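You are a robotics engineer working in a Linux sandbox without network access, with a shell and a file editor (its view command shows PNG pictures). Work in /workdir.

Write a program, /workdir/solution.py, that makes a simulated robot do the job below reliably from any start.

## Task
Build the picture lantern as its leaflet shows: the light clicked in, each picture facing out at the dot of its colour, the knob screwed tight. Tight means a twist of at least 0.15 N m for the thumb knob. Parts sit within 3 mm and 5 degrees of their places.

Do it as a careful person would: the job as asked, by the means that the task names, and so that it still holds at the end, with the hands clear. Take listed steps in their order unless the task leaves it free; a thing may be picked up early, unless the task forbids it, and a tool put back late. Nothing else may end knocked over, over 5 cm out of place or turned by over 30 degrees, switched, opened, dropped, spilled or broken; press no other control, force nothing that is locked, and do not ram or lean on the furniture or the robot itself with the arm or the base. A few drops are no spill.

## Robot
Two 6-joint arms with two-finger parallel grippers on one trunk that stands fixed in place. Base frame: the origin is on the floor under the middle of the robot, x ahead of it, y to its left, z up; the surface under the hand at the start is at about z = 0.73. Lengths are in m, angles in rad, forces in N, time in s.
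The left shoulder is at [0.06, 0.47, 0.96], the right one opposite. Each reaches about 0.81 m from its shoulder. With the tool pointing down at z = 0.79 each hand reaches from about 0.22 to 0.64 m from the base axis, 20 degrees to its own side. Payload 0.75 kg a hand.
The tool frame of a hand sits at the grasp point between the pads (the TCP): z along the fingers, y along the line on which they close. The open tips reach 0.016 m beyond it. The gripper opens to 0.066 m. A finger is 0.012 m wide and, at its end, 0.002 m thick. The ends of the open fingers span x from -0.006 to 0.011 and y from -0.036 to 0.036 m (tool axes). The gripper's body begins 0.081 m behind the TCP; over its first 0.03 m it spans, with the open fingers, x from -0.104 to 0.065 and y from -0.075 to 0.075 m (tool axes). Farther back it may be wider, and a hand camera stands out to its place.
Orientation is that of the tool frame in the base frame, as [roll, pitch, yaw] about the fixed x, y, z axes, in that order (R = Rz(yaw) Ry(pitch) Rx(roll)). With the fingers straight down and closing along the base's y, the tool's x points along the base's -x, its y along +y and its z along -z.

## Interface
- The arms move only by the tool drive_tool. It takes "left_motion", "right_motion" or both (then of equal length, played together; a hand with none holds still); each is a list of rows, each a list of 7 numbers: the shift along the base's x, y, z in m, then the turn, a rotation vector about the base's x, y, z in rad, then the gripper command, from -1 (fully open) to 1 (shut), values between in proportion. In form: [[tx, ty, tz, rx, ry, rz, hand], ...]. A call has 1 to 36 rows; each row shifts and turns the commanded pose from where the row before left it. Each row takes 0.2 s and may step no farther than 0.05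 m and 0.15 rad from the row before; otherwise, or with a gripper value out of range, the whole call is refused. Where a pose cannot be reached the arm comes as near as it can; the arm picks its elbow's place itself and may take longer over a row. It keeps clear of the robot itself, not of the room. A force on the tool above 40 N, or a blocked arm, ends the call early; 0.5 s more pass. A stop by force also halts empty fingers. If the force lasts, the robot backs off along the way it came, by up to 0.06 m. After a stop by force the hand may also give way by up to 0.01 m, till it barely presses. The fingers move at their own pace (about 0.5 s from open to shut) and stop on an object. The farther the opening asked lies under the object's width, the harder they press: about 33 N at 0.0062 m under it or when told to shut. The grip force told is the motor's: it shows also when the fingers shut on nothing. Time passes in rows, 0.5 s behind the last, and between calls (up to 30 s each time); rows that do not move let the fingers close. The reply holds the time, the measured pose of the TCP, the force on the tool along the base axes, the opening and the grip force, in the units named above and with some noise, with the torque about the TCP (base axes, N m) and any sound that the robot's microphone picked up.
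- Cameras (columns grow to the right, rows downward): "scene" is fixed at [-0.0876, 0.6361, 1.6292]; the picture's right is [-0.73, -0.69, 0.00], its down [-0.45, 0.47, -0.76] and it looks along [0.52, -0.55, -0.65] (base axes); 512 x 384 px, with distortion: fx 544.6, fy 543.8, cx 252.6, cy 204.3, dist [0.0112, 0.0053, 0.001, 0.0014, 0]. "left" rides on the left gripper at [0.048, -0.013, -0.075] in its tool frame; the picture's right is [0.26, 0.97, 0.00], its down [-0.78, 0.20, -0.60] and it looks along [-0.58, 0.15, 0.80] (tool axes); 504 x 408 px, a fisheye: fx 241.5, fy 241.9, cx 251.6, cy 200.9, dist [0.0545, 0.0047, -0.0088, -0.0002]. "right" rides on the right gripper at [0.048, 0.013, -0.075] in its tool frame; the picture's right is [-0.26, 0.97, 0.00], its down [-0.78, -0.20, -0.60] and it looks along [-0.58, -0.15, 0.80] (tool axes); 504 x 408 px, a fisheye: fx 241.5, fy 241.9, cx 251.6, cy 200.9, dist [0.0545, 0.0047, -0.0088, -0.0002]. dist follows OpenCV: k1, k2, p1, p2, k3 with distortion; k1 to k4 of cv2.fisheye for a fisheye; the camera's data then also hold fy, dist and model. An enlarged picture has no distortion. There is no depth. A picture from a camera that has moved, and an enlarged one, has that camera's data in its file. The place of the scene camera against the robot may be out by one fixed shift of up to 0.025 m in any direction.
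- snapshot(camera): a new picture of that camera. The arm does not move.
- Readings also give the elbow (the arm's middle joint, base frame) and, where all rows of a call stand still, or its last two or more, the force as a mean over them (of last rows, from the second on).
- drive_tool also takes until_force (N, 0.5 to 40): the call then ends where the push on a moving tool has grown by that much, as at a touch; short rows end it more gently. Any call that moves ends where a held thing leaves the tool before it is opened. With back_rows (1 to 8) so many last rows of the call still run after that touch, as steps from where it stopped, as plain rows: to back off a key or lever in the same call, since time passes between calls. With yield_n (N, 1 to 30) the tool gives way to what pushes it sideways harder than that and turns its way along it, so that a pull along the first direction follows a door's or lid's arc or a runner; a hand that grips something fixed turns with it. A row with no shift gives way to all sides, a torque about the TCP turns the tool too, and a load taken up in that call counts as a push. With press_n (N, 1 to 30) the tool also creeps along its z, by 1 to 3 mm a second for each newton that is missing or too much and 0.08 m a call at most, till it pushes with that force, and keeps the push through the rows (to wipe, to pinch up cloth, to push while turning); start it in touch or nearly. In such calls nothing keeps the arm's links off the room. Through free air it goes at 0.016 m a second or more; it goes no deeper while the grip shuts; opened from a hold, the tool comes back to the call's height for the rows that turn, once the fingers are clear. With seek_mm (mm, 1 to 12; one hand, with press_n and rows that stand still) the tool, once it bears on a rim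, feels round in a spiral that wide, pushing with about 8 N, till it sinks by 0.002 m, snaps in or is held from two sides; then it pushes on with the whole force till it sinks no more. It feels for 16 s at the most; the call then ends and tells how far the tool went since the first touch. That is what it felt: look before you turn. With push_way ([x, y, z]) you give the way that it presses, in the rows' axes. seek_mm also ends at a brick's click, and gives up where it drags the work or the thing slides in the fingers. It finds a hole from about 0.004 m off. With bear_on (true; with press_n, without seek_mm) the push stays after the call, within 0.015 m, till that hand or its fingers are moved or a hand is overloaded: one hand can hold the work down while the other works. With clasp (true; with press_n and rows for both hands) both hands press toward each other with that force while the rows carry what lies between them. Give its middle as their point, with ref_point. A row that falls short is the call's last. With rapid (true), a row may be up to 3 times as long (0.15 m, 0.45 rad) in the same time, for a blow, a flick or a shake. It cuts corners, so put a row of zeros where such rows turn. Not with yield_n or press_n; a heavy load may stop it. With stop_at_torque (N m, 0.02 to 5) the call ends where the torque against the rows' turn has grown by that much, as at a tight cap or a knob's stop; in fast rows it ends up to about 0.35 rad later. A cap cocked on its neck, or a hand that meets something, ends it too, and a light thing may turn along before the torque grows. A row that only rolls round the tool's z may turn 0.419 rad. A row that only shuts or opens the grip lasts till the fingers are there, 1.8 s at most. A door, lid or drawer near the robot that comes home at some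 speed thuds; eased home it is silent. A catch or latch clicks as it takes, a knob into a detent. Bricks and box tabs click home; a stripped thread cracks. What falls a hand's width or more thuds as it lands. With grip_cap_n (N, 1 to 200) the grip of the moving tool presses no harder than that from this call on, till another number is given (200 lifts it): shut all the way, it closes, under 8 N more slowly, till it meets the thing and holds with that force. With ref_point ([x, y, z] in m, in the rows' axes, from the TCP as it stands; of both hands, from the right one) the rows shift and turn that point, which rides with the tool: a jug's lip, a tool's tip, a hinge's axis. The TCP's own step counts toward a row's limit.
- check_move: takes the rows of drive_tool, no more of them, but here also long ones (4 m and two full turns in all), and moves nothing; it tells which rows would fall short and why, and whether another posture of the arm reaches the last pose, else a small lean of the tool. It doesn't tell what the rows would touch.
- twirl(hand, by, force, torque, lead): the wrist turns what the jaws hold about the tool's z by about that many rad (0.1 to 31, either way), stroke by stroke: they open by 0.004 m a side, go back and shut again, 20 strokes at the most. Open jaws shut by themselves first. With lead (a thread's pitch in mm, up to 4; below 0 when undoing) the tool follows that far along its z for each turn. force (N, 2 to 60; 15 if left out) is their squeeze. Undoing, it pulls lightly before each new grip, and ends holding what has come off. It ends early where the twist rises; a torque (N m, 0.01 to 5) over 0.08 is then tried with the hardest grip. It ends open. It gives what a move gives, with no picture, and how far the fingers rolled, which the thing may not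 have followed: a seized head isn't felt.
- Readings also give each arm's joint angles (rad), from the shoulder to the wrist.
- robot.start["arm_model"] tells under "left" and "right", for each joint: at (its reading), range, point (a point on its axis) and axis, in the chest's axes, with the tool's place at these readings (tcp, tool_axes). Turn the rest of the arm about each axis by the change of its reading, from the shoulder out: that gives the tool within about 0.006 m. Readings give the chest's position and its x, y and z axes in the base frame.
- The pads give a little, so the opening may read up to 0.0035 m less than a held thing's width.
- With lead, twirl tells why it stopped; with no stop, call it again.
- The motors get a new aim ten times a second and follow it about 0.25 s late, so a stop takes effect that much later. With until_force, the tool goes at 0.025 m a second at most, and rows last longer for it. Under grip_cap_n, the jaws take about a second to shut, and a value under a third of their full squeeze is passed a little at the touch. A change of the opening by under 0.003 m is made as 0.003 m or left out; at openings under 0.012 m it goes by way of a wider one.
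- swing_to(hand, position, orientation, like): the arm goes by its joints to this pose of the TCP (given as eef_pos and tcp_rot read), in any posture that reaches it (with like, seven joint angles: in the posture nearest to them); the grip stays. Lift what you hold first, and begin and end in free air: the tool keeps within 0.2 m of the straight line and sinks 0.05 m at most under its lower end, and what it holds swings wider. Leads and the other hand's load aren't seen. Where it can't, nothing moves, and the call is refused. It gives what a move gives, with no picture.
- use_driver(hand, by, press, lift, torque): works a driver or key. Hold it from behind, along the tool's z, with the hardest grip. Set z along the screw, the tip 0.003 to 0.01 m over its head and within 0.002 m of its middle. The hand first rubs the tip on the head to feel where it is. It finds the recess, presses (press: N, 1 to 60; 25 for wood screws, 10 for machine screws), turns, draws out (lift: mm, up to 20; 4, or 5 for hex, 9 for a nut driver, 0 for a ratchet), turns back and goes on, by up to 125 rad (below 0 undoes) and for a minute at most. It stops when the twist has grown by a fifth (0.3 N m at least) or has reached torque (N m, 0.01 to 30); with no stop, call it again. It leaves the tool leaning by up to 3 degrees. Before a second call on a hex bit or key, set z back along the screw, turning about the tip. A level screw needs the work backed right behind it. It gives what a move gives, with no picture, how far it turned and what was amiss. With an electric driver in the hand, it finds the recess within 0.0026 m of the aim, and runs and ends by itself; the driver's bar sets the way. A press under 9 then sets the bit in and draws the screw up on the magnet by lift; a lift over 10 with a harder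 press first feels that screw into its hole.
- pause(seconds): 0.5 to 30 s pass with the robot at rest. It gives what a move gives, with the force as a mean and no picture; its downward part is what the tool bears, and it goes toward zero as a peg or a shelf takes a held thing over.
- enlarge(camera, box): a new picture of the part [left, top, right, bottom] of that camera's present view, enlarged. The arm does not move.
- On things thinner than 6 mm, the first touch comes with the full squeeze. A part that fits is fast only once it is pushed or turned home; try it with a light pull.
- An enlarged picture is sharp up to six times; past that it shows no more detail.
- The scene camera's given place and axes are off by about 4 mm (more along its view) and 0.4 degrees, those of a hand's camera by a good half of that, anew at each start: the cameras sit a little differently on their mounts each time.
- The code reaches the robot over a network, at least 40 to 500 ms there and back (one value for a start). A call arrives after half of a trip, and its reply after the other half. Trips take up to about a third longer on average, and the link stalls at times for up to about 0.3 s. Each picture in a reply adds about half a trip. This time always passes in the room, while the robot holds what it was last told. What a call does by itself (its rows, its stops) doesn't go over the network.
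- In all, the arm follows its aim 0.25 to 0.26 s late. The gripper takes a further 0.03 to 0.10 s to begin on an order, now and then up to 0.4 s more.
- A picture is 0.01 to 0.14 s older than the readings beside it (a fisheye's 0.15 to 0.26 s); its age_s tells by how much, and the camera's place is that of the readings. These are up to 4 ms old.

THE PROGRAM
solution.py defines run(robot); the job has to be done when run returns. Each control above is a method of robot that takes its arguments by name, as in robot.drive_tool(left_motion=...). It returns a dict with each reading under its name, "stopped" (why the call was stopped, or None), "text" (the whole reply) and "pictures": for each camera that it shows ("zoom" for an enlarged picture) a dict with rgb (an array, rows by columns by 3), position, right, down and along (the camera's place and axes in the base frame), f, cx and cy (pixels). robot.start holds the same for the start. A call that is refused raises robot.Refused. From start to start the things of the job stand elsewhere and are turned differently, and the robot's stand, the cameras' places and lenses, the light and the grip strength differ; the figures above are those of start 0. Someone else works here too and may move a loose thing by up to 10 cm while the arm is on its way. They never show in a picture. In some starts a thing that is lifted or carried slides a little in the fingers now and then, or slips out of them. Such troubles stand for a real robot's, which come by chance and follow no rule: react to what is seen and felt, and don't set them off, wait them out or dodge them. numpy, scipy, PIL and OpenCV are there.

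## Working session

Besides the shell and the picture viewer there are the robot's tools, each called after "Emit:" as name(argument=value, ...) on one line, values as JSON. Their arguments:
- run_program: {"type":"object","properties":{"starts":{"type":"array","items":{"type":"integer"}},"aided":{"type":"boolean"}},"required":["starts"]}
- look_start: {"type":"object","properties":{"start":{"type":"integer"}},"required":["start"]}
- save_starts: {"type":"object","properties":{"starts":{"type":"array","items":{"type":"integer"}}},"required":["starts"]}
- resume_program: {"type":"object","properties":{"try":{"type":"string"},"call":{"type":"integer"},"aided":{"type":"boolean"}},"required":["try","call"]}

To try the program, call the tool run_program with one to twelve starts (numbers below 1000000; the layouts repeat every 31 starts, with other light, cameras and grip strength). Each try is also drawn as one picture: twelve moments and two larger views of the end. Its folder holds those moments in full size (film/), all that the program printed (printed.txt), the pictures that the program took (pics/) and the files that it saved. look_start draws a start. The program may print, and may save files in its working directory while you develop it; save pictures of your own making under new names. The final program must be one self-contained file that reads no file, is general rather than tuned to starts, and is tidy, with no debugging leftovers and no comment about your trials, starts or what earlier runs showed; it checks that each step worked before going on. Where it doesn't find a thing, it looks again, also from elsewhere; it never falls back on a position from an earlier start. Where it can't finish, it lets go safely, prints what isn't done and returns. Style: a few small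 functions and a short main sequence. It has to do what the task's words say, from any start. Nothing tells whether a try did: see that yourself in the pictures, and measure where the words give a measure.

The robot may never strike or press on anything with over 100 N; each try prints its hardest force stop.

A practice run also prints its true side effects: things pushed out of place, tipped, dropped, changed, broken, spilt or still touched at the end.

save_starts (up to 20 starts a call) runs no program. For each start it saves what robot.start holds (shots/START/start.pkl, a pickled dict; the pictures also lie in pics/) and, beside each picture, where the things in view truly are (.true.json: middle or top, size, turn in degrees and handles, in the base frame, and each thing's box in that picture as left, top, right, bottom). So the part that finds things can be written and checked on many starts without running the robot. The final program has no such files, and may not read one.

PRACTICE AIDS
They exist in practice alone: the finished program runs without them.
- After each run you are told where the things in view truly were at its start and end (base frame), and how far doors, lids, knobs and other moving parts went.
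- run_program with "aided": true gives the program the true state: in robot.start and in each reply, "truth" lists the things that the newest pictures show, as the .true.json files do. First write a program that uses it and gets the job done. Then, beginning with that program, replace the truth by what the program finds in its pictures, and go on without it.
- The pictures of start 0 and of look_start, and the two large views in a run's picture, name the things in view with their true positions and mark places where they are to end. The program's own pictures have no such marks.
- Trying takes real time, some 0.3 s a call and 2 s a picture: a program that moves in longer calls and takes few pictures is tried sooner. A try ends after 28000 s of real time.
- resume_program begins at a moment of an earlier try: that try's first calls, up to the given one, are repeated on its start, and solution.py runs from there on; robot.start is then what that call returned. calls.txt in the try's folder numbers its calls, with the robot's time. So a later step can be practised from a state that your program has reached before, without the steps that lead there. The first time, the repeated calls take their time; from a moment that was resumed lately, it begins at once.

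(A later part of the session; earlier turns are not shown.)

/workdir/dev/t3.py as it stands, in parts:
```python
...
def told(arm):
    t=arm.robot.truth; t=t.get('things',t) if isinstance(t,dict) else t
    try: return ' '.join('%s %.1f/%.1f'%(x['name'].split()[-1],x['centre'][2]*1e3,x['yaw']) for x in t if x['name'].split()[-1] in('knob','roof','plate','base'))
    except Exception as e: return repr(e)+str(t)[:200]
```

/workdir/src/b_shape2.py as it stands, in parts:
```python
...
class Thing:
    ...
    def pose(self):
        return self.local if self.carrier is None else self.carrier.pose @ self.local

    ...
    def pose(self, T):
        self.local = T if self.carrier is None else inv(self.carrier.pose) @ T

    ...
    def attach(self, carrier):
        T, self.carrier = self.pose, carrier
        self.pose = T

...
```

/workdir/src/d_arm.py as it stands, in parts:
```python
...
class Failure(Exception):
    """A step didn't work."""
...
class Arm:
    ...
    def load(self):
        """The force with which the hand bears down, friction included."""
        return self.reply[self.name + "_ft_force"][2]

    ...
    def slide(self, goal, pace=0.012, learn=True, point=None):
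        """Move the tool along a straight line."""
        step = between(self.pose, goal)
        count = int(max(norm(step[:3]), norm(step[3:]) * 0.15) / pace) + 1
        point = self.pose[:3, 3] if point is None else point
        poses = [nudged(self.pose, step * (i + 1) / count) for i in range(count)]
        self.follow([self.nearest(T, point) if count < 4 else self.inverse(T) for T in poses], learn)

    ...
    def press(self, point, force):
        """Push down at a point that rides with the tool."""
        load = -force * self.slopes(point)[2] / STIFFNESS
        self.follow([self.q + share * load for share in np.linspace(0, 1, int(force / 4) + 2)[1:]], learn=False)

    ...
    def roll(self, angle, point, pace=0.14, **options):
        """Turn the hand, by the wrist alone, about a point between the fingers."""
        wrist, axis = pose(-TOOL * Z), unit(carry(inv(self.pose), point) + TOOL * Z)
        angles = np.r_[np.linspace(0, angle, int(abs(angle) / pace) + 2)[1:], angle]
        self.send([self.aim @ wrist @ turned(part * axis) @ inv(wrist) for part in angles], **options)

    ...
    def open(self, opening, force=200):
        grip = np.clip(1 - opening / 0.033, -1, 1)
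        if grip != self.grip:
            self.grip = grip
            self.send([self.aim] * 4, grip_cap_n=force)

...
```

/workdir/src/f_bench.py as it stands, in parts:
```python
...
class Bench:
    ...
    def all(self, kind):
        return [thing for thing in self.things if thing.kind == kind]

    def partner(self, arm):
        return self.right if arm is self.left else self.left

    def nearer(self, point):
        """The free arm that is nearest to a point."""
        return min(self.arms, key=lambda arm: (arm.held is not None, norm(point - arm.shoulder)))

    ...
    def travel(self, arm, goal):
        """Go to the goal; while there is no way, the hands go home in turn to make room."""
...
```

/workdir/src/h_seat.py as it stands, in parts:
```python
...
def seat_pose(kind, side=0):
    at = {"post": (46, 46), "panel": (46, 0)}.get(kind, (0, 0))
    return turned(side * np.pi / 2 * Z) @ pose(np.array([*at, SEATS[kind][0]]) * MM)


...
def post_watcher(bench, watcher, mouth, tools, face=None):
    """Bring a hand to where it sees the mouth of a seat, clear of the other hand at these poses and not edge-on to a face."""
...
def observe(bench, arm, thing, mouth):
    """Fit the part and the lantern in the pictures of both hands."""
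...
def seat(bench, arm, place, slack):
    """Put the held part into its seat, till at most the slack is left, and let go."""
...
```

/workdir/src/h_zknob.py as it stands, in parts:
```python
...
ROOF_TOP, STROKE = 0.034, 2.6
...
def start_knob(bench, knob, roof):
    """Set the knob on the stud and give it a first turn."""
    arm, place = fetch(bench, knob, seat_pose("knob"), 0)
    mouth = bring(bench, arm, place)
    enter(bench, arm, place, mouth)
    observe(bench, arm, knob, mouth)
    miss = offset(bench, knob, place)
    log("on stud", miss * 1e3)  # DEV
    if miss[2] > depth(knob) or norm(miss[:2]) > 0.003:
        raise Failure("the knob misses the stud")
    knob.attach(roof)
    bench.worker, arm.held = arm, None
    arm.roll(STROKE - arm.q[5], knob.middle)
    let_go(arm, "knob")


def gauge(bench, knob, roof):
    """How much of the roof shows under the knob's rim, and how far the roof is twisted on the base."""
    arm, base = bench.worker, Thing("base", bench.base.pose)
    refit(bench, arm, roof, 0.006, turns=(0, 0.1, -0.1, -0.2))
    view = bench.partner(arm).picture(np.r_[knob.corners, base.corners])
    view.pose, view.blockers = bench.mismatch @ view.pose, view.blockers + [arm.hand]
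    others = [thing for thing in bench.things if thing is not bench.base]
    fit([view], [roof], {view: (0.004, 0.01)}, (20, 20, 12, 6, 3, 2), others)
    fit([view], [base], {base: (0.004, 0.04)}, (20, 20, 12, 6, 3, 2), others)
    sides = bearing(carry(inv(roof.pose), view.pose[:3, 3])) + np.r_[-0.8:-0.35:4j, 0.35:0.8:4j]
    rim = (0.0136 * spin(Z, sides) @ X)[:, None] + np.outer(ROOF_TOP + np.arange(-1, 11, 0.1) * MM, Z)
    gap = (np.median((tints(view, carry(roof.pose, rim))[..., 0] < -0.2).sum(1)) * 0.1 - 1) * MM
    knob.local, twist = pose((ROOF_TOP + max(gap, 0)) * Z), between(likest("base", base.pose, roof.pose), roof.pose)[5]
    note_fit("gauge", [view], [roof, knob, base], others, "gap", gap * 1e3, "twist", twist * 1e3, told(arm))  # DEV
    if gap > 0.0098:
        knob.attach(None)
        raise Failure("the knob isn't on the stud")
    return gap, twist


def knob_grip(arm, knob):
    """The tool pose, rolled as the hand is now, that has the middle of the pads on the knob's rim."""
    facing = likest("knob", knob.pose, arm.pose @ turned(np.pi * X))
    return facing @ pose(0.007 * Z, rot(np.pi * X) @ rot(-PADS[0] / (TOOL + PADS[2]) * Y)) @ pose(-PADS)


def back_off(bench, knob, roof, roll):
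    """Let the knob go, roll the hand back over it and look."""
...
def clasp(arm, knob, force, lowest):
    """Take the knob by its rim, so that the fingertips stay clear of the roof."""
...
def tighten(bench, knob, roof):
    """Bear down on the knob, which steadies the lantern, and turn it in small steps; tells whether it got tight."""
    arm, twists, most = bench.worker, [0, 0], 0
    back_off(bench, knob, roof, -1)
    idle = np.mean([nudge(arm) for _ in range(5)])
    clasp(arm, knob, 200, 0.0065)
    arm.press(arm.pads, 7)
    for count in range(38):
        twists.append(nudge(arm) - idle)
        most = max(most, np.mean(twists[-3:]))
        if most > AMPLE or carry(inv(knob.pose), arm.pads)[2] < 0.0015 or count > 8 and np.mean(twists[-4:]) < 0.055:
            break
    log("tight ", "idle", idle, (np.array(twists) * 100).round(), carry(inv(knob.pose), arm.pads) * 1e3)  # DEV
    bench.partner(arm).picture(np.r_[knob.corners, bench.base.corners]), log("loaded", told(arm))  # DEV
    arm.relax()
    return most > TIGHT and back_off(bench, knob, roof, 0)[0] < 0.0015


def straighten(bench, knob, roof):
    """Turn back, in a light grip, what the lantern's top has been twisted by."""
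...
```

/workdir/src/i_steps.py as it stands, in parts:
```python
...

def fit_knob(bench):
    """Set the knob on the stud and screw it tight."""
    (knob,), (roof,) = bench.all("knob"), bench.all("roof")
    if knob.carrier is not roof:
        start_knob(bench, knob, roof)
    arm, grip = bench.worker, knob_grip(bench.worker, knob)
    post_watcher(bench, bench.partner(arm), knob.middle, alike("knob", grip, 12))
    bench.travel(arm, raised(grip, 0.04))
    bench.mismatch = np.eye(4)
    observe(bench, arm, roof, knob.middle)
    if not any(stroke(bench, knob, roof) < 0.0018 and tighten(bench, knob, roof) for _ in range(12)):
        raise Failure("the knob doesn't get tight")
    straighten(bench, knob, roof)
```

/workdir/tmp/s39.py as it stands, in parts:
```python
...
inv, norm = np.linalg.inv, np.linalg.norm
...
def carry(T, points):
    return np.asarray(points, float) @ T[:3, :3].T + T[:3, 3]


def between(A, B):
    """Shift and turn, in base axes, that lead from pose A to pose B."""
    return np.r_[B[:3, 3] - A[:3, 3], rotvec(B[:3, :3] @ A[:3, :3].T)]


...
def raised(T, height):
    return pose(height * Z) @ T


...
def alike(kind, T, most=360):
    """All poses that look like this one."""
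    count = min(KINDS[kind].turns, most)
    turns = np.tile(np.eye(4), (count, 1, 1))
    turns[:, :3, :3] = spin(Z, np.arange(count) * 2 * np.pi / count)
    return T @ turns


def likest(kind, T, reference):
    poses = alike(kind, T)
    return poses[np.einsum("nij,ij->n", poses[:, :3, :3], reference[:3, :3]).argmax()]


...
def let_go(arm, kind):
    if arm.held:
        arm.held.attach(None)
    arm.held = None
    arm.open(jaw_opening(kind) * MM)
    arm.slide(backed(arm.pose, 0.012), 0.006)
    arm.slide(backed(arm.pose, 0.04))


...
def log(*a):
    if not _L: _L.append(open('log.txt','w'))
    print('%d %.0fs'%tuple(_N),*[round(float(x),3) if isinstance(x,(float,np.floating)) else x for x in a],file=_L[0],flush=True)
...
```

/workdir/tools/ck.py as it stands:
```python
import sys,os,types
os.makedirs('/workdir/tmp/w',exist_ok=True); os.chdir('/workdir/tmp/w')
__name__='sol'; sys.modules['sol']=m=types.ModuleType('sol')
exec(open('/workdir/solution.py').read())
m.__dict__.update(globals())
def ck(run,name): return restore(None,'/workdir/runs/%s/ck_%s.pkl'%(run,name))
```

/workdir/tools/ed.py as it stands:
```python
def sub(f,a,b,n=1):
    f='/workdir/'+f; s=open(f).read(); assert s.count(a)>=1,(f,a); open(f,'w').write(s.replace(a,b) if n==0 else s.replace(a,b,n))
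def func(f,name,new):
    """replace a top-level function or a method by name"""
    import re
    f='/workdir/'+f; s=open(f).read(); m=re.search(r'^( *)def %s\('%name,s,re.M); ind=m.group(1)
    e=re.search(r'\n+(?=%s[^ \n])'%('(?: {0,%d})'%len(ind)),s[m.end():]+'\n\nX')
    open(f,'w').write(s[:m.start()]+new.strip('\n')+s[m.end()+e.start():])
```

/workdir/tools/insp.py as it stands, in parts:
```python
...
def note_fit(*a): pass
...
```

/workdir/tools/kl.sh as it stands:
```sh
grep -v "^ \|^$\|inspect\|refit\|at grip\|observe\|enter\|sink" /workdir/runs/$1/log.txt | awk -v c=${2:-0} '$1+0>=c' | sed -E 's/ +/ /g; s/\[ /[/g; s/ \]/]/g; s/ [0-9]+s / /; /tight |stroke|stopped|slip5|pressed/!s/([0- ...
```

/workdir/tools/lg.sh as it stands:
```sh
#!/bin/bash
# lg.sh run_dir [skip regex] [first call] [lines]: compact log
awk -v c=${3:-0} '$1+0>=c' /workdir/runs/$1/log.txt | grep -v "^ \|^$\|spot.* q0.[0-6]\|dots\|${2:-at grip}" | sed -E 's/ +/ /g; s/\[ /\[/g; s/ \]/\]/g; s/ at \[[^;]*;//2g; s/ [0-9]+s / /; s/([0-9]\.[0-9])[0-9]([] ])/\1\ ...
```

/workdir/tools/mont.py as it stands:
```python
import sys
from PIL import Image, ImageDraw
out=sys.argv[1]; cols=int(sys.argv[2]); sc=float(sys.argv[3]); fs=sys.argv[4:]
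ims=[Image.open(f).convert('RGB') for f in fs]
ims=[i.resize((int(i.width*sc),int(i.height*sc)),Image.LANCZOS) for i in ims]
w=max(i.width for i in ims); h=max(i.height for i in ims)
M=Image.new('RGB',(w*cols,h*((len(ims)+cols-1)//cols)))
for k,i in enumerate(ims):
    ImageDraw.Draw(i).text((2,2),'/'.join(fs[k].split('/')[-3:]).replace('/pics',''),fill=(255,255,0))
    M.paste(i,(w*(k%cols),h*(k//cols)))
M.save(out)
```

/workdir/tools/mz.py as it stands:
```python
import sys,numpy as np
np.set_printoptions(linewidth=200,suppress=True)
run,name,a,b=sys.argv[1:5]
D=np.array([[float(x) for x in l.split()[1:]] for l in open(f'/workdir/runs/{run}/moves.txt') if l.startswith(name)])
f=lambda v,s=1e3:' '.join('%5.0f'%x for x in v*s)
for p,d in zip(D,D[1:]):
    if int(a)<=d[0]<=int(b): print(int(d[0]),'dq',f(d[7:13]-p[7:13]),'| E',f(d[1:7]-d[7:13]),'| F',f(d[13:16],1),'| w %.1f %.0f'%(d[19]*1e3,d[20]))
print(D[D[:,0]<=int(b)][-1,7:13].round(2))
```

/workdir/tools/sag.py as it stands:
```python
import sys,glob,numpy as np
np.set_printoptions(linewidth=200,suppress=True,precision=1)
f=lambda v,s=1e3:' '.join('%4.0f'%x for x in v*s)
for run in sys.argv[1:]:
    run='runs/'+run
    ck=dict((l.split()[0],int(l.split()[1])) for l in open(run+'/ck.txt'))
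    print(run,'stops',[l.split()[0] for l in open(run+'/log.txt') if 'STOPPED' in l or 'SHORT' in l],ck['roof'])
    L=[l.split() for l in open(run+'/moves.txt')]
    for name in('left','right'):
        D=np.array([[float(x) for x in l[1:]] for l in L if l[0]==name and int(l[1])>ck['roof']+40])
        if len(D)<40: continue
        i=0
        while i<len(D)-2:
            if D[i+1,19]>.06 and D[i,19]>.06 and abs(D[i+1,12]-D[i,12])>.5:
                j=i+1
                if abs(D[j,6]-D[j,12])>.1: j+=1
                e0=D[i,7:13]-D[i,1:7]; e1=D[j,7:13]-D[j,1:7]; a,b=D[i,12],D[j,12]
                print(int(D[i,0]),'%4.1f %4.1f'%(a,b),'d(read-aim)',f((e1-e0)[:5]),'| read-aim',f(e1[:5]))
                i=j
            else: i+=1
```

```bash
cd /workdir; cat runs/041_start18/ck.txt | tail -3; bash tools/kl.sh 041_start18 $(grep roof runs/041_start18/ck.txt | cut -d' ' -f2) | grep -v gauge; python3 tools/sag.py 041_start18; cat src/f_bench.py
```

```text
roof 889 1367.9
knob 1139 1852.3
away 1143 1863.1
889 released [-0.2 0.1 0.9 -6.7 2.2 8.2]
889 CHECKPOINT roof 889
896 plan knob left 31.4 tilt 1.46
910 shut 27.2 28.7 [1.3 0.2 3.2 -5.3 -1.4 -0.2]
920 put [1.9 -2.3 -0.2 -3.8 -3.9 -9.4]
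936 plan knob left 0.6 tilt 0.61
947 shut 25.3 29.1 [0.4 1.4 -0.3 4.3 -1.1 2.3]
961 align [-0.2 -0.8 -1.8 -2.9 4.8 -7.4] change [0.0 0.0 0.0 1.8 2.8 -5.1]
971 on stud [-0.1 -0.3 7.5 11.3 -9.2 -0.2]
994 clasp [0.1 -0.9 8.0] 27.8
996 stroke 2.592 0.11 [-0.98 -1.37 9.47]
1008 clasp [-1.1 -0.7 5.8] 26.6
1010 stroke 2.604 0.088 [-1.45 -2.22 7.09]
1024 clasp [-0.6 0.0 6.4] 27.8
1026 stroke 2.596 0.118 [-1.2 -1.64 8.54]
1040 clasp [-0.6 1.2 5.8] 26.9
1042 stroke 2.592 0.139 [-3.36 0.87 9.64]
1053 clasp [0.7 -0.3 6.0] 27.5
1055 stroke 2.601 0.118 [-0.9 -1.86 7.64]
1066 clasp [-0.3 -0.1 7.9] 27.2
1068 stroke 2.605 0.13 [-1.44 -1.28 9.65]
1081 clasp [0.5 -0.5 7.6] 26.9
1083 stroke 2.6 0.088 [-1.17 -1.48 10.14]
1103 clasp [0.1 1.4 9.0] 26.2
1129 tight idle 0.074 [0. 0. 13. 14. 15. 19. 19. 17. 17. 11. 15. 20. 20. 23. 29. 25. 24. 22. 24. 16. 15. 13. 7. 9. 7. 1. -5.] [0.37 -3.32 1.61]
1130 loaded 
1139 CHECKPOINT knob 1139
1143 CHECKPOINT away 1143
runs/041_start18 stops [] 889
932 -1.0  1.0 d(read-aim)   -9    2  -18   -4    8 | read-aim    7   23   -5  -10    1
981  2.6 -2.6 d(read-aim)   -1    6    6    2   -6 | read-aim    6   20   13    6   -5
998  2.6 -2.6 d(read-aim)   -3  -11    2    7  -11 | read-aim    8   32    9   10   -2
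1012  2.6 -2.6 d(read-aim)   -2  -16    4    4   -9 | read-aim    9   28   11    8   -4
1028  2.6 -2.6 d(read-aim)    2  -15    3    5   -7 | read-aim    6   27   12   13   -0
1044  2.6 -2.6 d(read-aim)   -2  -10   -2    7   -5 | read-aim    8   29   11    7   -3
1057  2.6 -2.6 d(read-aim)   -5  -11   -3    9   -2 | read-aim    6   33    5   11    3
1070  2.6 -2.6 d(read-aim)   -5  -19   15    9  -17 | read-aim    6   30   12   12    0
1085  2.6 -1.0 d(read-aim)   -0  -14   12   -5  -27 | read-aim    5   29   18   -1  -17


# ---------------------------------------------------------------- the bench: finding things and getting about

def plausible(trial, others):
    """Whether what was fitted lies on the table, not under it, and isn't a thing that is known already."""
    twins = [other for other in others if other.kind == trial.kind and norm(other.middle - trial.middle) < 0.02]
    return not twins and trial.corners[:, 2].min() > TABLE - 0.03


def coloured(view, trial, others):
    """Whether what was fitted has its kind's colour."""
    return trial.kind == "kit" or paint_share(view, trial, others) > (0.3 if trial.kind == "post" else 0.05)


class Bench:
    """The two arms and all things that have been found."""

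    def __init__(self, robot):
        self.arms = self.left, self.right = Arm(robot, "left"), Arm(robot, "right")
        self.things, self.panels, self.reserved, self.mismatch = [], {}, [WORKPLACE], np.eye(4)
        self.base = self.rack = self.rack_home = self.dots = self.worker = None
        self.margin = 0.004

    def all(self, kind):
        return [thing for thing in self.things if thing.kind == kind]

    def partner(self, arm):
        return self.right if arm is self.left else self.left

    def nearer(self, point):
        """The free arm that is nearest to a point."""
        return min(self.arms, key=lambda arm: (arm.held is not None, norm(point - arm.shoulder)))

    def obstacles(self, *but):
        return [thing for thing in self.things if thing not in but] + [STAND, TOP]

    def rested(self, kind, T):
        """The pose, lifted till the thing doesn't reach into the table or the tray, which has a pocket for the light."""
        corners, floor = carry(T, SHAPES[kind].corners), TABLE
        for tray in self.all("tray") if kind not in ("light", "tray") else ():
            floor = TABLE + BOARD * (np.abs(carry(inv(tray.pose), corners)[:, :2]) < SHAPES["tray"].corners[0, :2] - 0.008).all(1)
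        return raised(T, max(0, np.max(floor - corners[:, 2])))

    def gaps(self, arm, T, obstacles):
        bodies = [(arm.hand.shape, T)] + ([(arm.held.shape, T @ arm.held.local)] if arm.held else [])
        return np.array([min(thing.gap(*body) for body in bodies) for thing in obstacles])

    def route(self, arm, goal):
        """Joint angles of the corners of the lowest way to the goal: straight up, across with room to spare, and straight down."""
        obstacles = self.obstacles(arm.held) + [LEAFLET, self.partner(arm).hand]
        near = [np.minimum(0.02, self.gaps(arm, T, obstacles) - 0.004) for T in (arm.pose, goal)]

        def free(corners, need):
            return all((self.gaps(arm, arm.forward(q), obstacles) >= need).all() for q in (*corners, *sweep(corners, 0.025)))

        for room, home, height in itertools.product((0.035, 0.02, np.minimum(*near)), ([], [arm.home]), (0, 0.86, 0.92, 0.98, 1.04, 1.1)):
            first, last = (raised(T, max(0, height - T[2, 3])) for T in (arm.pose, goal))
            corners = [arm.q] + [arm.inverse(T).clip(LOWEST, HIGHEST) for T in (first, *home, last, goal)]
            if free(corners[1:-1], room) and free(corners[:2], near[0]) and free(corners[-2:], near[1]):
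                log("route", np.max(room), len(home), height) if np.max(room) < 0.03 else 0  # DEV
                return corners

    def drive(self, arm, goal):
        """Go round everything to the goal; tells whether there was a way."""
        corners = self.gaps(arm, goal, [self.partner(arm).hand])[0] > 0.02 and self.route(arm, goal)
        if not corners:
            return False
        path = sweep(corners)
        try:
            if len(path) > 9:
                arm.follow(path[:-3])
                path = path[-3:]
            arm.follow(path)
        except OutOfReach:
            return False
        note_travel(arm, goal)  # DEV
        return True

    def travel(self, arm, goal):
        """Go to the goal; while there is no way, the hands go home in turn to make room."""
        for mover in (self.partner(arm), arm, self.partner(arm)):
            if self.drive(arm, goal):
                return
            log("MAKE WAY", mover.name, "for", arm.name) if mover is arm else 0  # DEV
            self.drive(mover, mover.home)
        if not self.drive(arm, goal):
            raise Failure("there is no free way for the " + arm.name + " hand")

    def viewpoints(self, arm, target, distances, headings=(0, 0.5, -0.5, 1, -1), leans=(0.3, 0.1, 0.5, 0.7), rolls=(0,)):
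        """Poses from which the hand camera has a clear view of the target."""
        ahead, others = bearing(target - arm.shoulder), self.obstacles(arm.held) + [LEAFLET]
        for distance, heading, lean, roll in itertools.product(distances, headings, leans, rolls):
            T = arm.facing(target, distance, ahead + heading, lean, roll)
            if arm.ease(T) > 0.08 and self.gaps(arm, T, others).min() > 0.04:
                yield T

    @staticmethod
    def clearest(arm, poses, points, others):
        """The first of the poses from which about the fewest of these points are hidden."""
        def hidden(T):
            return round(6 * np.any([other.hides((T @ arm.mount)[:3, 3], points) for other in (STAND, *others)], 0).mean())

        return sorted(poses, key=hidden)[:1]

    def spot(self, arm, view, kind):
        """The thing of this kind in a wide picture, checked in an enlarged one."""
        for place in spots(view, kind, self.things):
            reach = SHAPES[kind].radius
            close = arm.picture(place + circle(1.2 * reach / MM + 20, 0) * MM)
            guesses = [self.rested(kind, T @ pose(-POST_ROW * MM * X * (kind == "kit"))) for T in attitudes(kind, place)]
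            trials = locate([close], Thing(kind), guesses, 0.02 + 0.45 * reach, others=self.things, keep=6, level=kind == "kit")
            for trial in trials:
                note_fit("spot", [close], [trial], self.things, exposure(close, trial, self.things), paint_share(view, trial, self.things), trial is trials[0])  # DEV
                clear = trial.quality > 0.7 + 0.003 / reach and exposure(close, trial, self.things) > 0.6
                if clear and plausible(trial, self.things) and coloured(view, trial, self.things) and trial.corners[:, 2].min() < 0.78:
                    return trial

    def find(self, kinds, first=()):
        """Look over the table, from more and more places, till one thing of each kind is found."""
        found = {}
        targets = [(x, y, 0.75) for x, y in ((0.57, 0.28), (0.57, 0.03), (0.57, -0.33), (0.38, -0.14), (0.36, 0.2), (0.36, -0.4))]
        for heading, target in itertools.product((0, 0.7, -0.7), np.array([*first, *targets])):
            arm = self.nearer(target)
            towards = heading - 0.6 * bearing(target - arm.shoulder)
            for T in itertools.islice(self.viewpoints(arm, target, (0.33, 0.4), (towards, heading, 0)), 1):
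                arm.open(0.066)
                self.travel(arm, T)
                view = arm.picture()
                for kind in kinds:
                    if kind not in found and (thing := self.spot(arm, view, kind)):
                        found[kind] = thing
                        self.things.append(thing)
            if len(found) == len(kinds):
                return [found[kind] for kind in kinds]
        raise Failure("can't find the " + ", ".join(kind for kind in kinds if kind not in found))

    def views(self, thing):
        """Pictures of a thing from two sides, in which it shows well."""
        arm, middle, views = self.nearer(thing.middle), thing.middle, []
        others = [other for other in self.things if thing not in (other, other.carrier)]
        distances = 0.17 + thing.shape.radius * 1.3 + np.array([0, 0.06, 0.12])
        arm.open(0.066)
        for side, leans in ((1, (0.6, 0.4, 0.2)), (-1, (0.3, 0.5, 0.1, 0.7))):
            poses = self.viewpoints(arm, middle, distances, side * np.array([0.7, 0.4, 1.1, 0.1]), leans)
            for T in self.clearest(arm, itertools.islice(poses, 16), carry(thing.pose, thing.shape.points[::9]), others):
                self.travel(arm, T)
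                views.append(arm.picture(middle + circle(thing.shape.radius / MM + 22, 0) * MM))
        return views

    def likeliest(self, thing, views, others):
        """The best fit among all the ways in which a thing may lie, if there is any. The views are set to agree with it."""
        guesses = [self.rested(thing.kind, T) for T in (thing.pose, *attitudes(thing.kind, thing.middle))]
        told, fits = [view.pose for view in views], []
        for _, group in itertools.groupby(guesses, lambda T: tilt(T).round(2)):
            for trial in locate(views[:1], thing, list(group), 0.025, (0.02, 0.2), others):
                triangulate(views, trial, others)
                sunk = (self.rested(thing.kind, trial.pose) - trial.pose)[2, 3]
                fits.append((merit(views, trial, others) * (1 - 25 * max(0, sunk - 0.003)), trial, [view.pose for view in views]))
                for view, T in zip(views, told):
                    view.pose = T
        _, best, poses = max(fits, key=lambda found: found[0], default=(0, None, told))
        self.fits = [(round(m, 2), round(tilt(t.pose) / DEG), round(t.quality, 2)) for m, t, _ in sorted(fits, key=lambda f: -f[0])]  # DEV
        for view, T in zip(views, poses):
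            view.pose = T
        return best

    def inspect(self, thing):
        """Learn a thing's place and attitude; look for it if it is gone. Returns the pictures."""
        others = [other for other in self.things if other is not thing]
        for _ in range(3):
            views = self.views(thing)
            if best := views and self.likeliest(thing, views, others):
                note_fit("inspect", views, [best], others)  # DEV
                clear = best.quality > (0.55 if thing.kind == "kit" else 0.67) and plausible(best, others)
                if clear and (thing.kind != "post" or any(coloured(view, best, others) for view in views)):
                    thing.pose = self.rested(thing.kind, likest(thing.kind, best.pose, thing.pose))
                    return views
            if thing.kind not in PAINTS:
                break
            self.things.remove(thing)
            try:
                found, = self.find([thing.kind], [thing.middle * [1, 1, 0] + 0.75 * Z])
                thing.carrier, thing.pose = None, likest(thing.kind, found.pose, thing.pose)
                self.things.remove(found)
            finally:
                self.things.append(thing)
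        raise Failure("can't make out how the " + thing.kind + " lies")


def fit_mount(arm):
    """Find where the camera truly sits on the hand, from the pads at two openings."""
    shifts = []
    for opening in (0.04, 0.066):
        arm.open(opening)
        pads = pad_shape(arm.width)
        view = arm.picture(carry(arm.pose, pads.corners * [1, 1, 0.6]))
        tool, view.blockers = view.pose @ inv(arm.mount), []
        trials = [Thing("pads", tool @ pose(np.array(shift) * 0.002), shape=pads) for shift in itertools.product((1, -1), repeat=3)]
        for trial in trials:
            fit([view], [trial], {trial: (0.004, 0.002)}, (24, 12, 6, 3))
        best = max(trials, key=lambda trial: trial.quality)
        shifts.append((inv(best.pose) @ tool)[:3, 3] * (best.quality > 0.5))
        note_fit("pads", [view], [best], (), shifts[-1] * 1e3)  # DEV
    arm.mount = pose(np.mean(shifts, 0)) @ arm.mount


def spread_out(arm, poses, count):
    """Those of the poses that differ most in their joint angles, in an order for a short trip."""
    angles, chosen = arm.inverse(np.array(poses)) * [1, 1.5, 1.5, 1, 1, 0.6], [0]
    while len(chosen) < min(count, len(poses)):
        chosen.append(norm(angles[:, None] - angles[chosen], axis=2).min(1).argmax())
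    return [poses[i] for i in sorted(chosen, key=lambda i: angles[i, 5])]


def calibrate(bench, base):
    """Learn the errors of both arms' joints from views of the base."""
    sights = []
    for arm in bench.arms:
        poses = list(bench.viewpoints(arm, base.middle, (0.28, 0.38), leans=(0.45, 0.2, 0.75), rolls=(0, 1.3, -1.3)))
        for T in spread_out(arm, poses, 7):
            bench.travel(arm, T)
            view = arm.picture(base.middle + circle(130, 0) * MM)
            guesses = [base.pose @ turned(angle * Z) for angle in (0, 0.07, -0.07, 0.14, -0.14)]
            sights += [(view, inv(view.pose) @ trial.pose) for trial in locate([view], base, guesses, 0.045)[:1] if trial.quality > 0.75]

    def misfit(x):
        place = nudged(level, x[20:])
        bench.left.errors, bench.right.errors = x[:10], x[10:20]
        misses = [between(place, view.arm.register(view).pose @ seen) / np.repeat([0.001, 0.004], 2 * [3]) for view, seen in sights]
        return np.r_[np.concatenate(misses), x / np.r_[np.tile(np.repeat([0.012, 0.04, 0.02], (3, 3, 4)), 2), 1, 1, 5e-4, 1e-3, 1e-3, 1]]

    level = resting("base", base.middle, 0, 0, bearing(base.pose[:3, 0]))
    solution = least_squares(misfit, np.zeros(26), x_scale=0.01, loss="soft_l1").x
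    misses = misfit(solution)[:-26].reshape(-1, 6)
    log("calibration", len(sights), solution * 1e3, misses.std(0))  # DEV
    base.pose = nudged(level, solution[20:])
    for arm in bench.arms:
        arm.renew()
    return all(sum(view.arm is arm and np.abs(miss).max() < 3 for (view, _), miss in zip(sights, misses)) > 4 for arm in bench.arms)
```

```bash
cd /workdir; cat > tools/gs.py <<'E'
exec(open('/workdir/tools/ck.py').read())
import glob
for run in sorted(sum([glob.glob('/workdir/runs/%s*'%a) for a in sys.argv[1:]],[])):
    R=[]
    for f in sorted(glob.glob(run+'/o/*gauge*.pkl')):
        d=dict(pickle.load(open(f,'rb'))['things'])
        m=between(np.eye(4),likest('roof',inv(d['base']@seat_pose('roof'))@d['roof'],np.eye(4)))*1e3
        R.append([norm(m[:2]),m[2],norm(m[3:5]),m[5]])
    if R: R=np.array(R); print(run[14:],'xy',R[:,0].round().astype(int),'z',R[:,1].round().astype(int),'tilt',(R[:,2]/10).round().astype(int))
E
python3 tools/gs.py 039 041
```

```text
039_start1 xy [1 0 0 1 0 1 1 2 1 1 1 1] z [1 1 1 1 1 1 1 1 1 1 1 1] tilt [0 0 0 0 0 0 0 0 0 0 0 0]
039_start13 xy [1 0 0 1 0 1 0 0 1 1 1 0 1 0 1 1] z [1 1 1 1 1 1 1 1 1 1 1 1 1 1 1 1] tilt [1 1 1 1 1 1 1 1 1 0 1 1 1 1 1 1]
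039_start19 xy [1 1 1 1 1 1 1 2 2 1 1 1] z [1 1 1 1 1 1 1 1 1 1 1 1] tilt [1 1 0 1 1 0 0 0 0 0 0 0]
039_start2 xy [1 0 1 1 0 1 1 1 0 0 0] z [1 1 1 1 1 1 1 1 1 1 1] tilt [1 1 0 0 1 1 1 0 1 1 1]
039_start5 xy [0 0 0 0 1 0 0 0 0 0 0] z [1 1 1 1 1 1 1 1 1 1 1] tilt [0 0 0 0 0 0 0 0 0 0 0]
039_start6 xy [2 2 2 1 2 1 2 1 1 2 1 1 1 1 1] z [0 0 0 0 0 0 0 0 0 0 0 0 0 0 0] tilt [1 1 1 2 2 2 2 1 2 2 2 2 1 2 2]
039_start7 xy [1 1 1 1 0 0 0 1 1 0 0 0] z [1 1 1 1 2 1 1 1 1 1 1 1] tilt [0 0 0 1 1 1 0 0 0 0 1 1]
041_start10 xy [1 0 1 1 0 1 1 1 1 1 1] z [1 1 1 1 1 1 1 1 1 1 1] tilt [0 0 0 1 0 0 0 0 0 0 0]
041_start11 xy [1 1 0 1 0 3] z [2 2 2 2 2 6] tilt [1 1 1 1 1 7]
041_start12 xy [1 1 1 1 1 0 1 0 0 0 0] z [2 2 2 2 2 2 1 2 1 1 1] tilt [1 1 1 1 1 1 1 1 1 1 1]
041_start14 xy [1 0 1 1 1 1 1 1 1 1 1] z [1 2 1 1 1 1 1 1 1 1 1] tilt [1 1 1 1 0 1 0 0 0 0 0]
041_start16 xy [2 2 2 2 2 2 1 2 2 2 1 1] z [0 0 0 0 0 0 0 0 0 0 0 0] tilt [2 2 2 2 2 2 2 2 2 2 2 2]
041_start18 xy [0 1 0 0 1 1 1 1 1 1] z [1 1 1 1 1 1 1 1 1 1] tilt [0 0 0 0 0 0 0 0 0 0]
041_start3 xy [ 1  5  5  8 12] z [1 5 8 5 7] tilt [1 7 5 1 6]
041_start4 xy [2 1 0 1 1 1 1 2 1 1 1] z [1 1 1 1 1 1 1 1 1 1 1] tilt [1 1 1 1 1 1 1 1 1 0 0]
041_start8 xy [0 1 1 0 1 0 0 3 4 4 5] z [2 2 2 2 2 2 2 5 5 5 5] tilt [1 1 1 1 1 1 1 7 7 7 7]
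041_start9 xy [1 1 1 1 1 1 1 0 1 1] z [1 1 1 1 1 1 1 1 1 1] tilt [1 0 0 0 0 0 0 0 0 0]
```

```bash
cd /workdir; bash tools/kl.sh 041_start11 940 | cut -c1-190 | head -40; python3 tools/mz.py 041_start11 right 980 1012; grep -n "right" runs/041_start11/droop.txt | tail -3
```

```text
940 clasp [-2.7 0.7 4.2] 27.0
942 stroke 2.595 0.098 [-2.46 0.66 4.83]
948 gauge [948] roof q0.9 at [302.6 32.9 856.3] tilt 1.1 yaw 78.3; knob q0.8 at [303.2 32.6 894.2] tilt 1.1 yaw 78.3; base q0.9 at [302. 32.8 731.1] t
958 clasp [-0.8 0.6 10.4] 27.5
960 stroke 2.596 0.079 [-1.19 1.26 9.87]
966 gauge [966] roof q0.9 at [303.2 33.3 856.3] tilt 1.1 yaw 77.7; knob q0.8 at [303.8 32.9 893.3] tilt 1.1 yaw 77.7; base q0.9 at [302.3 32.9 731.1] 
973 clasp [0.3 -0.7 7.8] 27.0
975 stroke 2.596 0.059 [0.59 -1.1 11.02]
981 gauge [981] roof q0.9 at [302.9 35. 861.7] tilt 4.1 yaw 77.2; knob q0.8 at [304.1 37.3 897.9] tilt 4.1 yaw 77.2; base q0.9 at [301.8 31.7 732.9] t
988 clasp [0.9 1.0 3.9] 27.4
990 stroke 2.596 0.078 [0.35 1.63 2.74]
992 SHORT ['right hand out of reach, approached as far as the arm can: row 4 (row 4: the arm is stretched; short by 0.0 m and 0.0 rad)'] 5
992 RETRY OutOfReach("the right arm can't get there") 
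998 MAKE WAY right for right
1001 RETRY Failure('there is no free way for the right hand') 
1008 MAKE WAY right for right
1010 RETRY Failure('there is no free way for the right hand') 
1017 MAKE WAY right for right
1019 RETRY Failure('there is no free way for the right hand') 
1026 MAKE WAY right for right
1028 RETRY Failure('there is no free way for the right hand') 
1032 Traceback (most recent call last):
982 dq     7   172  -250   -13   154     6 | E     9   -34    43    -6   -33    -2 | F    -4    -9    -1 | w 66.0 0
983 dq     2   -23    69    -3   -39     3 | E     8   -62    55    -1   -36    -7 | F     6    10     0 | w 66.0 0
984 dq     1   -10     1    -1    -4    -7 | E     6   -52    29     1   -25    -9 | F     1     3    -2 | w 66.0 0
985 dq     1    10    -8     1     5     3 | E     6   -29    31    -1   -25    -2 | F    -4    -8    -1 | w 66.0 0
986 dq    -0     4    -2     2    -1     0 | E     1   -45    41    -1   -26    -5 | F     2     5    -0 | w 66.0 0
987 dq    -0    -4    11    -0    -7    -0 | E     1   -41    30    -0   -19    -5 | F     5    10     3 | w 27.4 7
988 dq     0     2    -3     0     2     0 | E     1   -43    43     1   -28    -5 | F     2     2     1 | w 27.4 6
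989 dq    -0     6    -8   -20     9  5026 | E     1   -50    51     2   -36   143 | F     0    -1    -1 | w 27.4 6
990 dq     1    -2     5     1    -3   149 | E     0   -47    46     1   -33    -5 | F     5     9     4 | w 27.4 6
991 dq    -0    -2     5     4    -0     1 | E     1   -45    41    -4   -33    -6 | F    -0    -1    -1 | w 66.0 0
992 dq    -1    47  -164     1   119     1 | E    -5   -23   -80    -7    44    -0 | F    -1    -3    -1 | w 66.0 0
994 dq    -1   -39   -30    -6    60     4 | E     2   -11   -50     7    22    -9 | F     3     5    -0 | w 66.0 0
999 dq  -829 -1410  1786    16  -485 -2297 | E    -0   -19    13    -3    -9   -15 | F     2     3     2 | w 66.0 0
1000 dq     1    66    86    -8  -118   -12 | E    11    -6    12    -6   -10   -10 | F     0     1     2 | w 66.0 0
1003 dq     1     1     1    -2    -0    -0 | E    10    -7    11    -4   -10    -9 | F     1    -0     1 | w 66.0 0
1009 dq    -0   -30     3     7    -1    -0 | E    13   -15     8    -6   -10     3 | F     3     2     0 | w 66.0 0
1012 dq    -2    -1     1     2    -0    -2 | E    14   -14     7    -8    -9     5 | F     2     1     0 | w 66.0 0
[ 0.3  -0.39  2.15  0.02  1.38  0.33]
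108:right 1018 0.2964 -0.361 2.1456 -0.0035 1.3618 0.3046 -0.0147 0.0148 0.0039 -0.0101 -0.0089 -0.035 2.1 -0.4 -1.5 -4.7 3.7 -7.5
112:right 1027 0.2949 -0.3861 2.1513 0.0046 1.3651 0.2867 -0.0175 0.0006 0.0057 -0.0055 -0.008 -0.046 -1.3 -0.1 2.8 7.6 -9.6 7.3
115:right 1032 0.2974 -0.3522 2.1436 -0.0035 1.37 0.3016 -0.0176 0.0205 -0.0002 -0.0089 -0.0022 -0.042 1.3 -0.4 -3.1 -9.1 17.9 -3.5
```

```bash
cd /workdir; cat dev/t3.py; cat tools/ed.py; python3 - <<'E'
import sys; sys.path.insert(0,'tools')
from ed import *
f='src/h_zknob.py'
sub(f,'''    bench.worker, arm.held = arm, None
''','''    arm.held = None
''')
sub(f,'''def gauge(bench, knob, roof):''','''def attend(bench, knob, roof):
    """Bring the nearer hand over the knob, and the other to where it can watch."""
    arm = bench.worker = bench.nearer(bench.base.middle)
    grip = knob_grip(arm, knob)
    post_watcher(bench, bench.partner(arm), knob.middle, alike("knob", grip, 12))
    arm.open(0.066)
    bench.travel(arm, raised(grip, 0.04))
    bench.mismatch = np.eye(4)
    observe(bench, arm, roof, knob.middle)


def gauge(bench, knob, roof):''')
sub(f,'''    knob.local, twist = pose((ROOF_TOP + max(gap, 0)) * Z), between(likest("base", base.pose, roof.pose), roof.pose)[5]
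    note_fit("gauge", [view], [roof, knob, base], others, "gap", gap * 1e3, "twist", twist * 1e3, told(arm))  # DEV
''','''    knob.local, miss = pose((ROOF_TOP + max(gap, 0)) * Z), between(likest("roof", base.pose @ seat_pose("roof"), roof.pose), roof.pose)
    note_fit("gauge", [view], [roof, knob, base], others, "gap", gap * 1e3, "miss", miss * 1e3, told(arm))  # DEV
''')
sub(f,'''    return gap, twist
''','''    if miss[2] > 0.0035 or norm(miss[3:5]) > 0.045:
        roof.attach(None)
        raise Failure("the lantern's top has come off the posts")
    return gap, miss[5]
''')
func(f,'stroke','''def pad_height(arm, knob):
    return carry(inv(knob.pose), arm.pads)[2]


def stroke(bench, knob, roof):
    """Turn the knob as far as the wrist goes, in a grip too light to strain the lantern; returns the gap before.

    The hand bears down, the harder if it starts to rise and take the top along. Pads that slip sink, which ends the stroke."""
    arm, gap = bench.worker, back_off(bench, knob, roof, -STROKE)[0]
    clasp(arm, knob, 6, 0.0055)
    heights, twists = [pad_height(arm, knob)], []
    while arm.q[5] < STROKE - 0.2 and heights[-1] > 0.003 and len(heights) < 10:
        arm.press(arm.pads, 1.5 + 1500 * (heights[-1] - min(heights)))
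        arm.roll(min(STROKE / 4, STROKE - arm.q[5]), arm.pads)
        heights.append(pad_height(arm, knob))
        twists.append(arm.twist)  # DEV
    log("stroke", arm.q[5], (np.array(heights) * 1e3).round(1), (np.array(twists) * 100).round(), carry(inv(knob.pose), arm.pads)[:2] * 1e3)  # DEV
    return gap
''')
sub(f,"carry(inv(knob.pose), arm.pads)[2] < 0.0015 or","pad_height(arm, knob) < 0.0015 or")
open(f,'a').write('''

def reseat(bench, knob, roof):
    """Lift the lantern's top by the knob, and set it on the posts anew."""
    if roof.carrier is None:
        attend(bench, knob, roof)
        clasp(bench.worker, knob, 15, 0.0045)
        roof.attach(bench.worker)
        bench.worker.held = roof
        bench.worker.slide(raised(bench.worker.pose, 0.02), 0.005)
    things, bench.things = bench.things, [thing for thing in bench.things if thing.kind not in ("plate", "knob")]
    try:
        seat(bench, bench.worker, roof.seat, 0.0025)
    finally:
        bench.things = things
''')
func('src/i_steps.py','fit_knob','''def fit_knob(bench):
    """Set the knob on the stud and screw it tight."""
    (knob,), (roof,) = bench.all("knob"), bench.all("roof")
    if roof.carrier is not bench.base and knob.carrier is roof:
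        reseat(bench, knob, roof)
    if knob.carrier is not roof:
        start_knob(bench, knob, roof)
    attend(bench, knob, roof)
    if not any(stroke(bench, knob, roof) < 0.0018 and tighten(bench, knob, roof) for _ in range(16)):
        raise Failure("the knob doesn't get tight")
    straighten(bench, knob, roof)
''')
E
tail -30 src/h_zknob.py | head -18; grep -n "def told" -A8 dev/*.py | head -20
```

```text
NAMES_="cal find base click globe drag post0 post1 post2 post3 panel0 panel1 panel2 back panel3 plate roof knob".split()
def need(f):
    def g(bench):
        if not insist(bench,f) and f is not return_rack: withdraw(bench); raise Failure('gave up')
    return g
TODO=[(n,need(f)) for n,(_,f) in zip(NAMES_,STEPS)]+[('away',withdraw)]
def run(robot): steps(robot,TODO)
def told(arm):
    t=arm.robot.truth; t=t.get('things',t) if isinstance(t,dict) else t
    try: return ' '.join('%s %.1f/%.1f'%(x['name'].split()[-1],x['centre'][2]*1e3,x['yaw']) for x in t if x['name'].split()[-1] in('knob','roof','plate','base'))
    except Exception as e: return repr(e)+str(t)[:200]
def sub(f,a,b,n=1):
    f='/workdir/'+f; s=open(f).read(); assert s.count(a)>=1,(f,a); open(f,'w').write(s.replace(a,b) if n==0 else s.replace(a,b,n))
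def func(f,name,new):
    """replace a top-level function or a method by name"""
    import re
    f='/workdir/'+f; s=open(f).read(); m=re.search(r'^( *)def %s\('%name,s,re.M); ind=m.group(1)
    e=re.search(r'\n+(?=%s[^ \n])'%('(?: {0,%d})'%len(ind)),s[m.end():]+'\n\nX')
    open(f,'w').write(s[:m.start()]+new.strip('\n')+s[m.end()+e.start():])
    bench.partner(arm).picture(np.r_[knob.corners, bench.base.corners]), log("loaded", told(arm))  # DEV
    arm.relax()
    return most > TIGHT and back_off(bench, knob, roof, 0)[0] < 0.0015


def straighten(bench, knob, roof):
    """Turn back, in a light grip, what the lantern's top has been twisted by."""
    arm = bench.worker
    for _ in range(4):
        twist = back_off(bench, knob, roof, 0)[1]
        if abs(twist) < 0.06:
            return
        clasp(arm, knob, 6, 0.003)
        arm.roll(twist + 0.02, arm.pads, 0.03)
    raise Failure("the roof stays twisted")


def reseat(bench, knob, roof):
dev/t3.py:8:def told(arm):
dev/t3.py-9-    t=arm.robot.truth; t=t.get('things',t) if isinstance(t,dict) else t
dev/t3.py-10-    try: return ' '.join('%s %.1f/%.1f'%(x['name'].split()[-1],x['centre'][2]*1e3,x['yaw']) for x in t if x['name'].split()[-1] in('knob','roof','plate','base'))
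dev/t3.py-11-    except Exception as e: return repr(e)+str(t)[:200]
```

```bash
cd /workdir; cat runs/041_start18/ck.txt | sed -n 11,15p; bash tools/lg.sh 041_start18 "enter|sink" $(grep panel2 runs/041_start18/ck.txt | cut -d' ' -f2) 30 | cut -c1-200; ls runs/041_start18/o | grep -E "^07[3-9]" | head -30
```

```text
panel0 503 789.6
panel1 579 890.1
panel2 656 994.4
back 723 1126.1
panel3 793 1221.3
656 obs panel q0.9 at [352.2 49.9 757.4] tilt 0.3 yaw 10.2; base q0.9 post q0.8 post q0.9 post q0.8 post q0.8 panel q0.9 panel q0.9 mis [-2.7 2.5 4.1] [(0.94)]
656 released [-0.2 -0.0 -0.4 -1.7 0.5 3.2]
656 CHECKPOINT panel2 656
656 plan panel left 0.398 tilt 0.398
659 refit [659] panel q0.7 at [503.4 420. 734.6] tilt 0.3 yaw -171.3; [-7.4 5.5 -1.2 3.4 -0.6 3.6]
662 refit [662] panel q0.5 at [504.8 415.5 736.9] tilt 0.4 yaw -171.3; [1.3 -4.5 2.2 6.5 -3.9 -0.0]
662 RETRY Failure("the panel isn't where it was") 
672 inspect [669, 672] kit q0.8 at [520.4 354. 727.4] tilt 0.3 yaw 8.7;
672 rack parts [(0.55)]
672 plan panel left 0.495 tilt 0.495
676 refit [676] panel q0.5 at [504.4 423.6 735.2] tilt 0.7 yaw -171.2; [0.5 4.7 0.4 2.6 -4.5 -2.6]
678 refit [678] panel q0.4 at [504.7 421.3 736.8] tilt 1.2 yaw -171.2; [0.3 -2.3 1.6 8.0 -4.1 0.1]
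678 RETRY Failure("the panel isn't where it was") 
688 inspect [685, 688] kit q0.7 at [520.2 354.2 727.] tilt 0.4 yaw 8.8;
688 rack parts [(0.42)]
688 plan panel left 0.816 tilt 0.816
692 refit [692] panel q0.4 at [504.5 423.7 737.] tilt 1.1 yaw -171.2; [0.4 -0.0 1.3 0.6 -5.9 -0.6]
692 RETRY Failure("the panel isn't where it was") 
702 inspect [699, 702] kit q0.7 at [520.3 354.2 727.] tilt 0.3 yaw 8.8;
702 rack parts [(0.4)]
702 plan panel left 0.794 tilt 0.794
706 refit [706] panel q0.4 at [504.6 421.5 737.5] tilt 0.8 yaw -171.2; [0.4 -2.2 2. -1.8 -3.5 -1.0]
706 RETRY Failure("the panel isn't where it was") 
716 inspect [713, 716] kit q0.7 at [520.1 354.2 727.1] tilt 0.4 yaw 8.8;
716 rack parts [(0.41)]
716 plan panel left 0.788 tilt 0.788
720 refit [720] panel q0.4 at [504.7 421.9 737.9] tilt 0.9 yaw -171.2; [0.6 -1.8 2.4 -1.2 -4.6 -0.9]
720 RETRY Failure("the panel isn't where it was") 
723 CHECKPOINT back 723
730 inspect [727, 730] base q0.9 at [306.6 41.4 730.3] tilt 0.8 yaw 10.0;
0730_inspect_base_148.pkl
0730_inspect_base_148.png
0735_refit_panel_149.pkl
0735_refit_panel_149.png
0737_refit_panel_150.pkl
0737_refit_panel_150.png
0744_refit_panel_151.pkl
0744_refit_panel_151.png
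0747_refit_base_152.pkl
0747_refit_base_152.png
0750_refit_panel_153.pkl
0750_refit_panel_153.png
0752_observe_panel_154.pkl
0752_observe_panel_154.png
0755_observe_panel_155.pkl
0755_observe_panel_155.png
0768_observe_panel_156.pkl
0768_observe_panel_156.png
0776_observe_panel_157.pkl
0776_observe_panel_157.png
0788_observe_panel_158.pkl
0788_observe_panel_158.png
0793_observe_panel_159.pkl
0793_observe_panel_159.png
0799_inspect_plate_160.pkl
0799_inspect_plate_160.png
```

```bash
cd /workdir; python3 tools/mont.py tmp/m.png 3 0.9 runs/041_start18/o/0659_refit*.png runs/041_start18/o/0662_refit*.png runs/041_start18/o/0676_refit*.png runs/041_start18/o/0706_refit*.png runs/041_start18/o/0735_refit*.png runs/041_start18/o/0737_refit*.png; grep -A6 "^730 inspect" runs/041_start18/log.txt | cut -c1-170; sed -n '/^def fit(/,/^def exposure/p' src/c_view.py
```

```text
def fit(views, things, doubts, reaches=(12, 6, 3, 2), others=()):
    """Move the bodies named in doubts (things or cameras) till the things' edges lie on those in the pictures."""
    bodies, spreads = list(doubts), np.concatenate([np.repeat(d, 6 // len(d)) for d in doubts.values()])
    moved = np.zeros((len(bodies), 6))
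    for reach in reaches:
        found = []
        for view, thing in itertools.product(views, things):
            points, directions = outline(view, thing, others)
            if len(points) > 5:
                edges = find_edges(view, carry(thing.pose, points), directions @ thing.pose[:3, :3].T, reach)
                found.append((view, thing, points, edges))
        for scale in reach * np.array([1, 0.7, 0.5, 0.4]):
            A, b = [np.diag(1 / spreads)], [-moved.ravel() / spreads]
            for view, thing, points, edges in found:
                world = carry(thing.pose, points)
                gaps, slopes, weights = edge_terms(view, world, edges, scale)
                signs = [(body is thing or body is thing.carrier) - (body is view) for body in bodies]
                rows = [sign * np.c_[slopes, np.cross(world - body.pose[:3, 3], slopes)] for sign, body in zip(signs, bodies)]
                A.append(np.hstack(rows) * weights[:, None])
                b.append(gaps * weights)
            A, b = np.concatenate(A), np.concatenate(b)
            steps = np.linalg.solve(A.T @ A, A.T @ b).reshape(-1, 6)
            moved += steps
            for body, step in zip(bodies, steps):
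                body.pose = nudged(body.pose, step)
    for thing in things:
        thing.quality = quality(views, thing, others)


def search(view, shape, guesses, span, keep, others=(), level=False):
    """The best places for the shape, shifting each guess across the line of sight, or else level."""
    middle, found = carry(guesses[0], shape.middle), []
    step = max(min(span / 12, shape.radius / 12), 1.5 / view.scale(middle))
    shrink = 1.5 / (step * view.scale(middle))
    axes = np.linalg.svd([Z if level else middle - view.pose[:3, 3]])[2][1:]
    grid = np.array(list(itertools.product(np.arange(-span, span + step / 2, step), repeat=2))) @ axes
    for T in guesses:
        points, directions = outline(view, Thing("guess", T, shape=shape), others)
        if len(points) < 10:
            continue
        stride = len(points) // 200 + 1
        points, directions = carry(T, points[::stride]), directions[::stride] @ T[:3, :3].T
        scores = view.agreement(points, directions, shrink, view.project(points + grid[:, None]) - view.project(points)).mean(1)
        for _ in range(2):
            best = scores.argmax()
            found.append((scores[best], pose(grid[best]) @ T))
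            scores[norm(grid - grid[best], axis=1) < 3 * step] = -1
    return [T for _, T in sorted(found, key=lambda f: -f[0])[:keep]], 1 / shrink


def locate(views, thing, guesses, span, doubt=(0.02, 0.1), others=(), keep=4, level=False):
    """Trial copies of the thing, fitted from the most promising places near the guesses."""
    others = [other for other in others if other is not thing]
    places, coarse = search(views[0], thing.shape, guesses, span, keep, others, level)
    trials = [Thing(thing.kind, T, shape=thing.shape) for T in places]
    for trial in trials:
        fit(views, [trial], {trial: doubt}, (int(2 * coarse) + 5, 6, 3, 2), others)
    return sorted(trials, key=lambda trial: -merit(views, trial, others))


def triangulate(views, trial, others):
    """Bring a thing that fits the first view to where the sights from all views cross, and fit it with cameras that may be a little off."""
    A, b = 0.01 * np.eye(3), np.zeros(3)
    for view in views:
        for found in locate([view], trial, [trial.pose], 0.02, (0.02, 0.02), others, 2)[:1]:
            sight = unit(found.middle - view.pose[:3, 3])
            across = np.eye(3) - np.outer(sight, sight)
            A, b = A + across, b + across @ (found.middle - trial.middle)
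    trial.pose = pose(np.linalg.solve(A, b)) @ trial.pose
    fit(views, [trial], {trial: (0.02, 0.2), **dict.fromkeys(views, (0.002, 0.003))}, (16, 10, 6, 3, 2), others)
```

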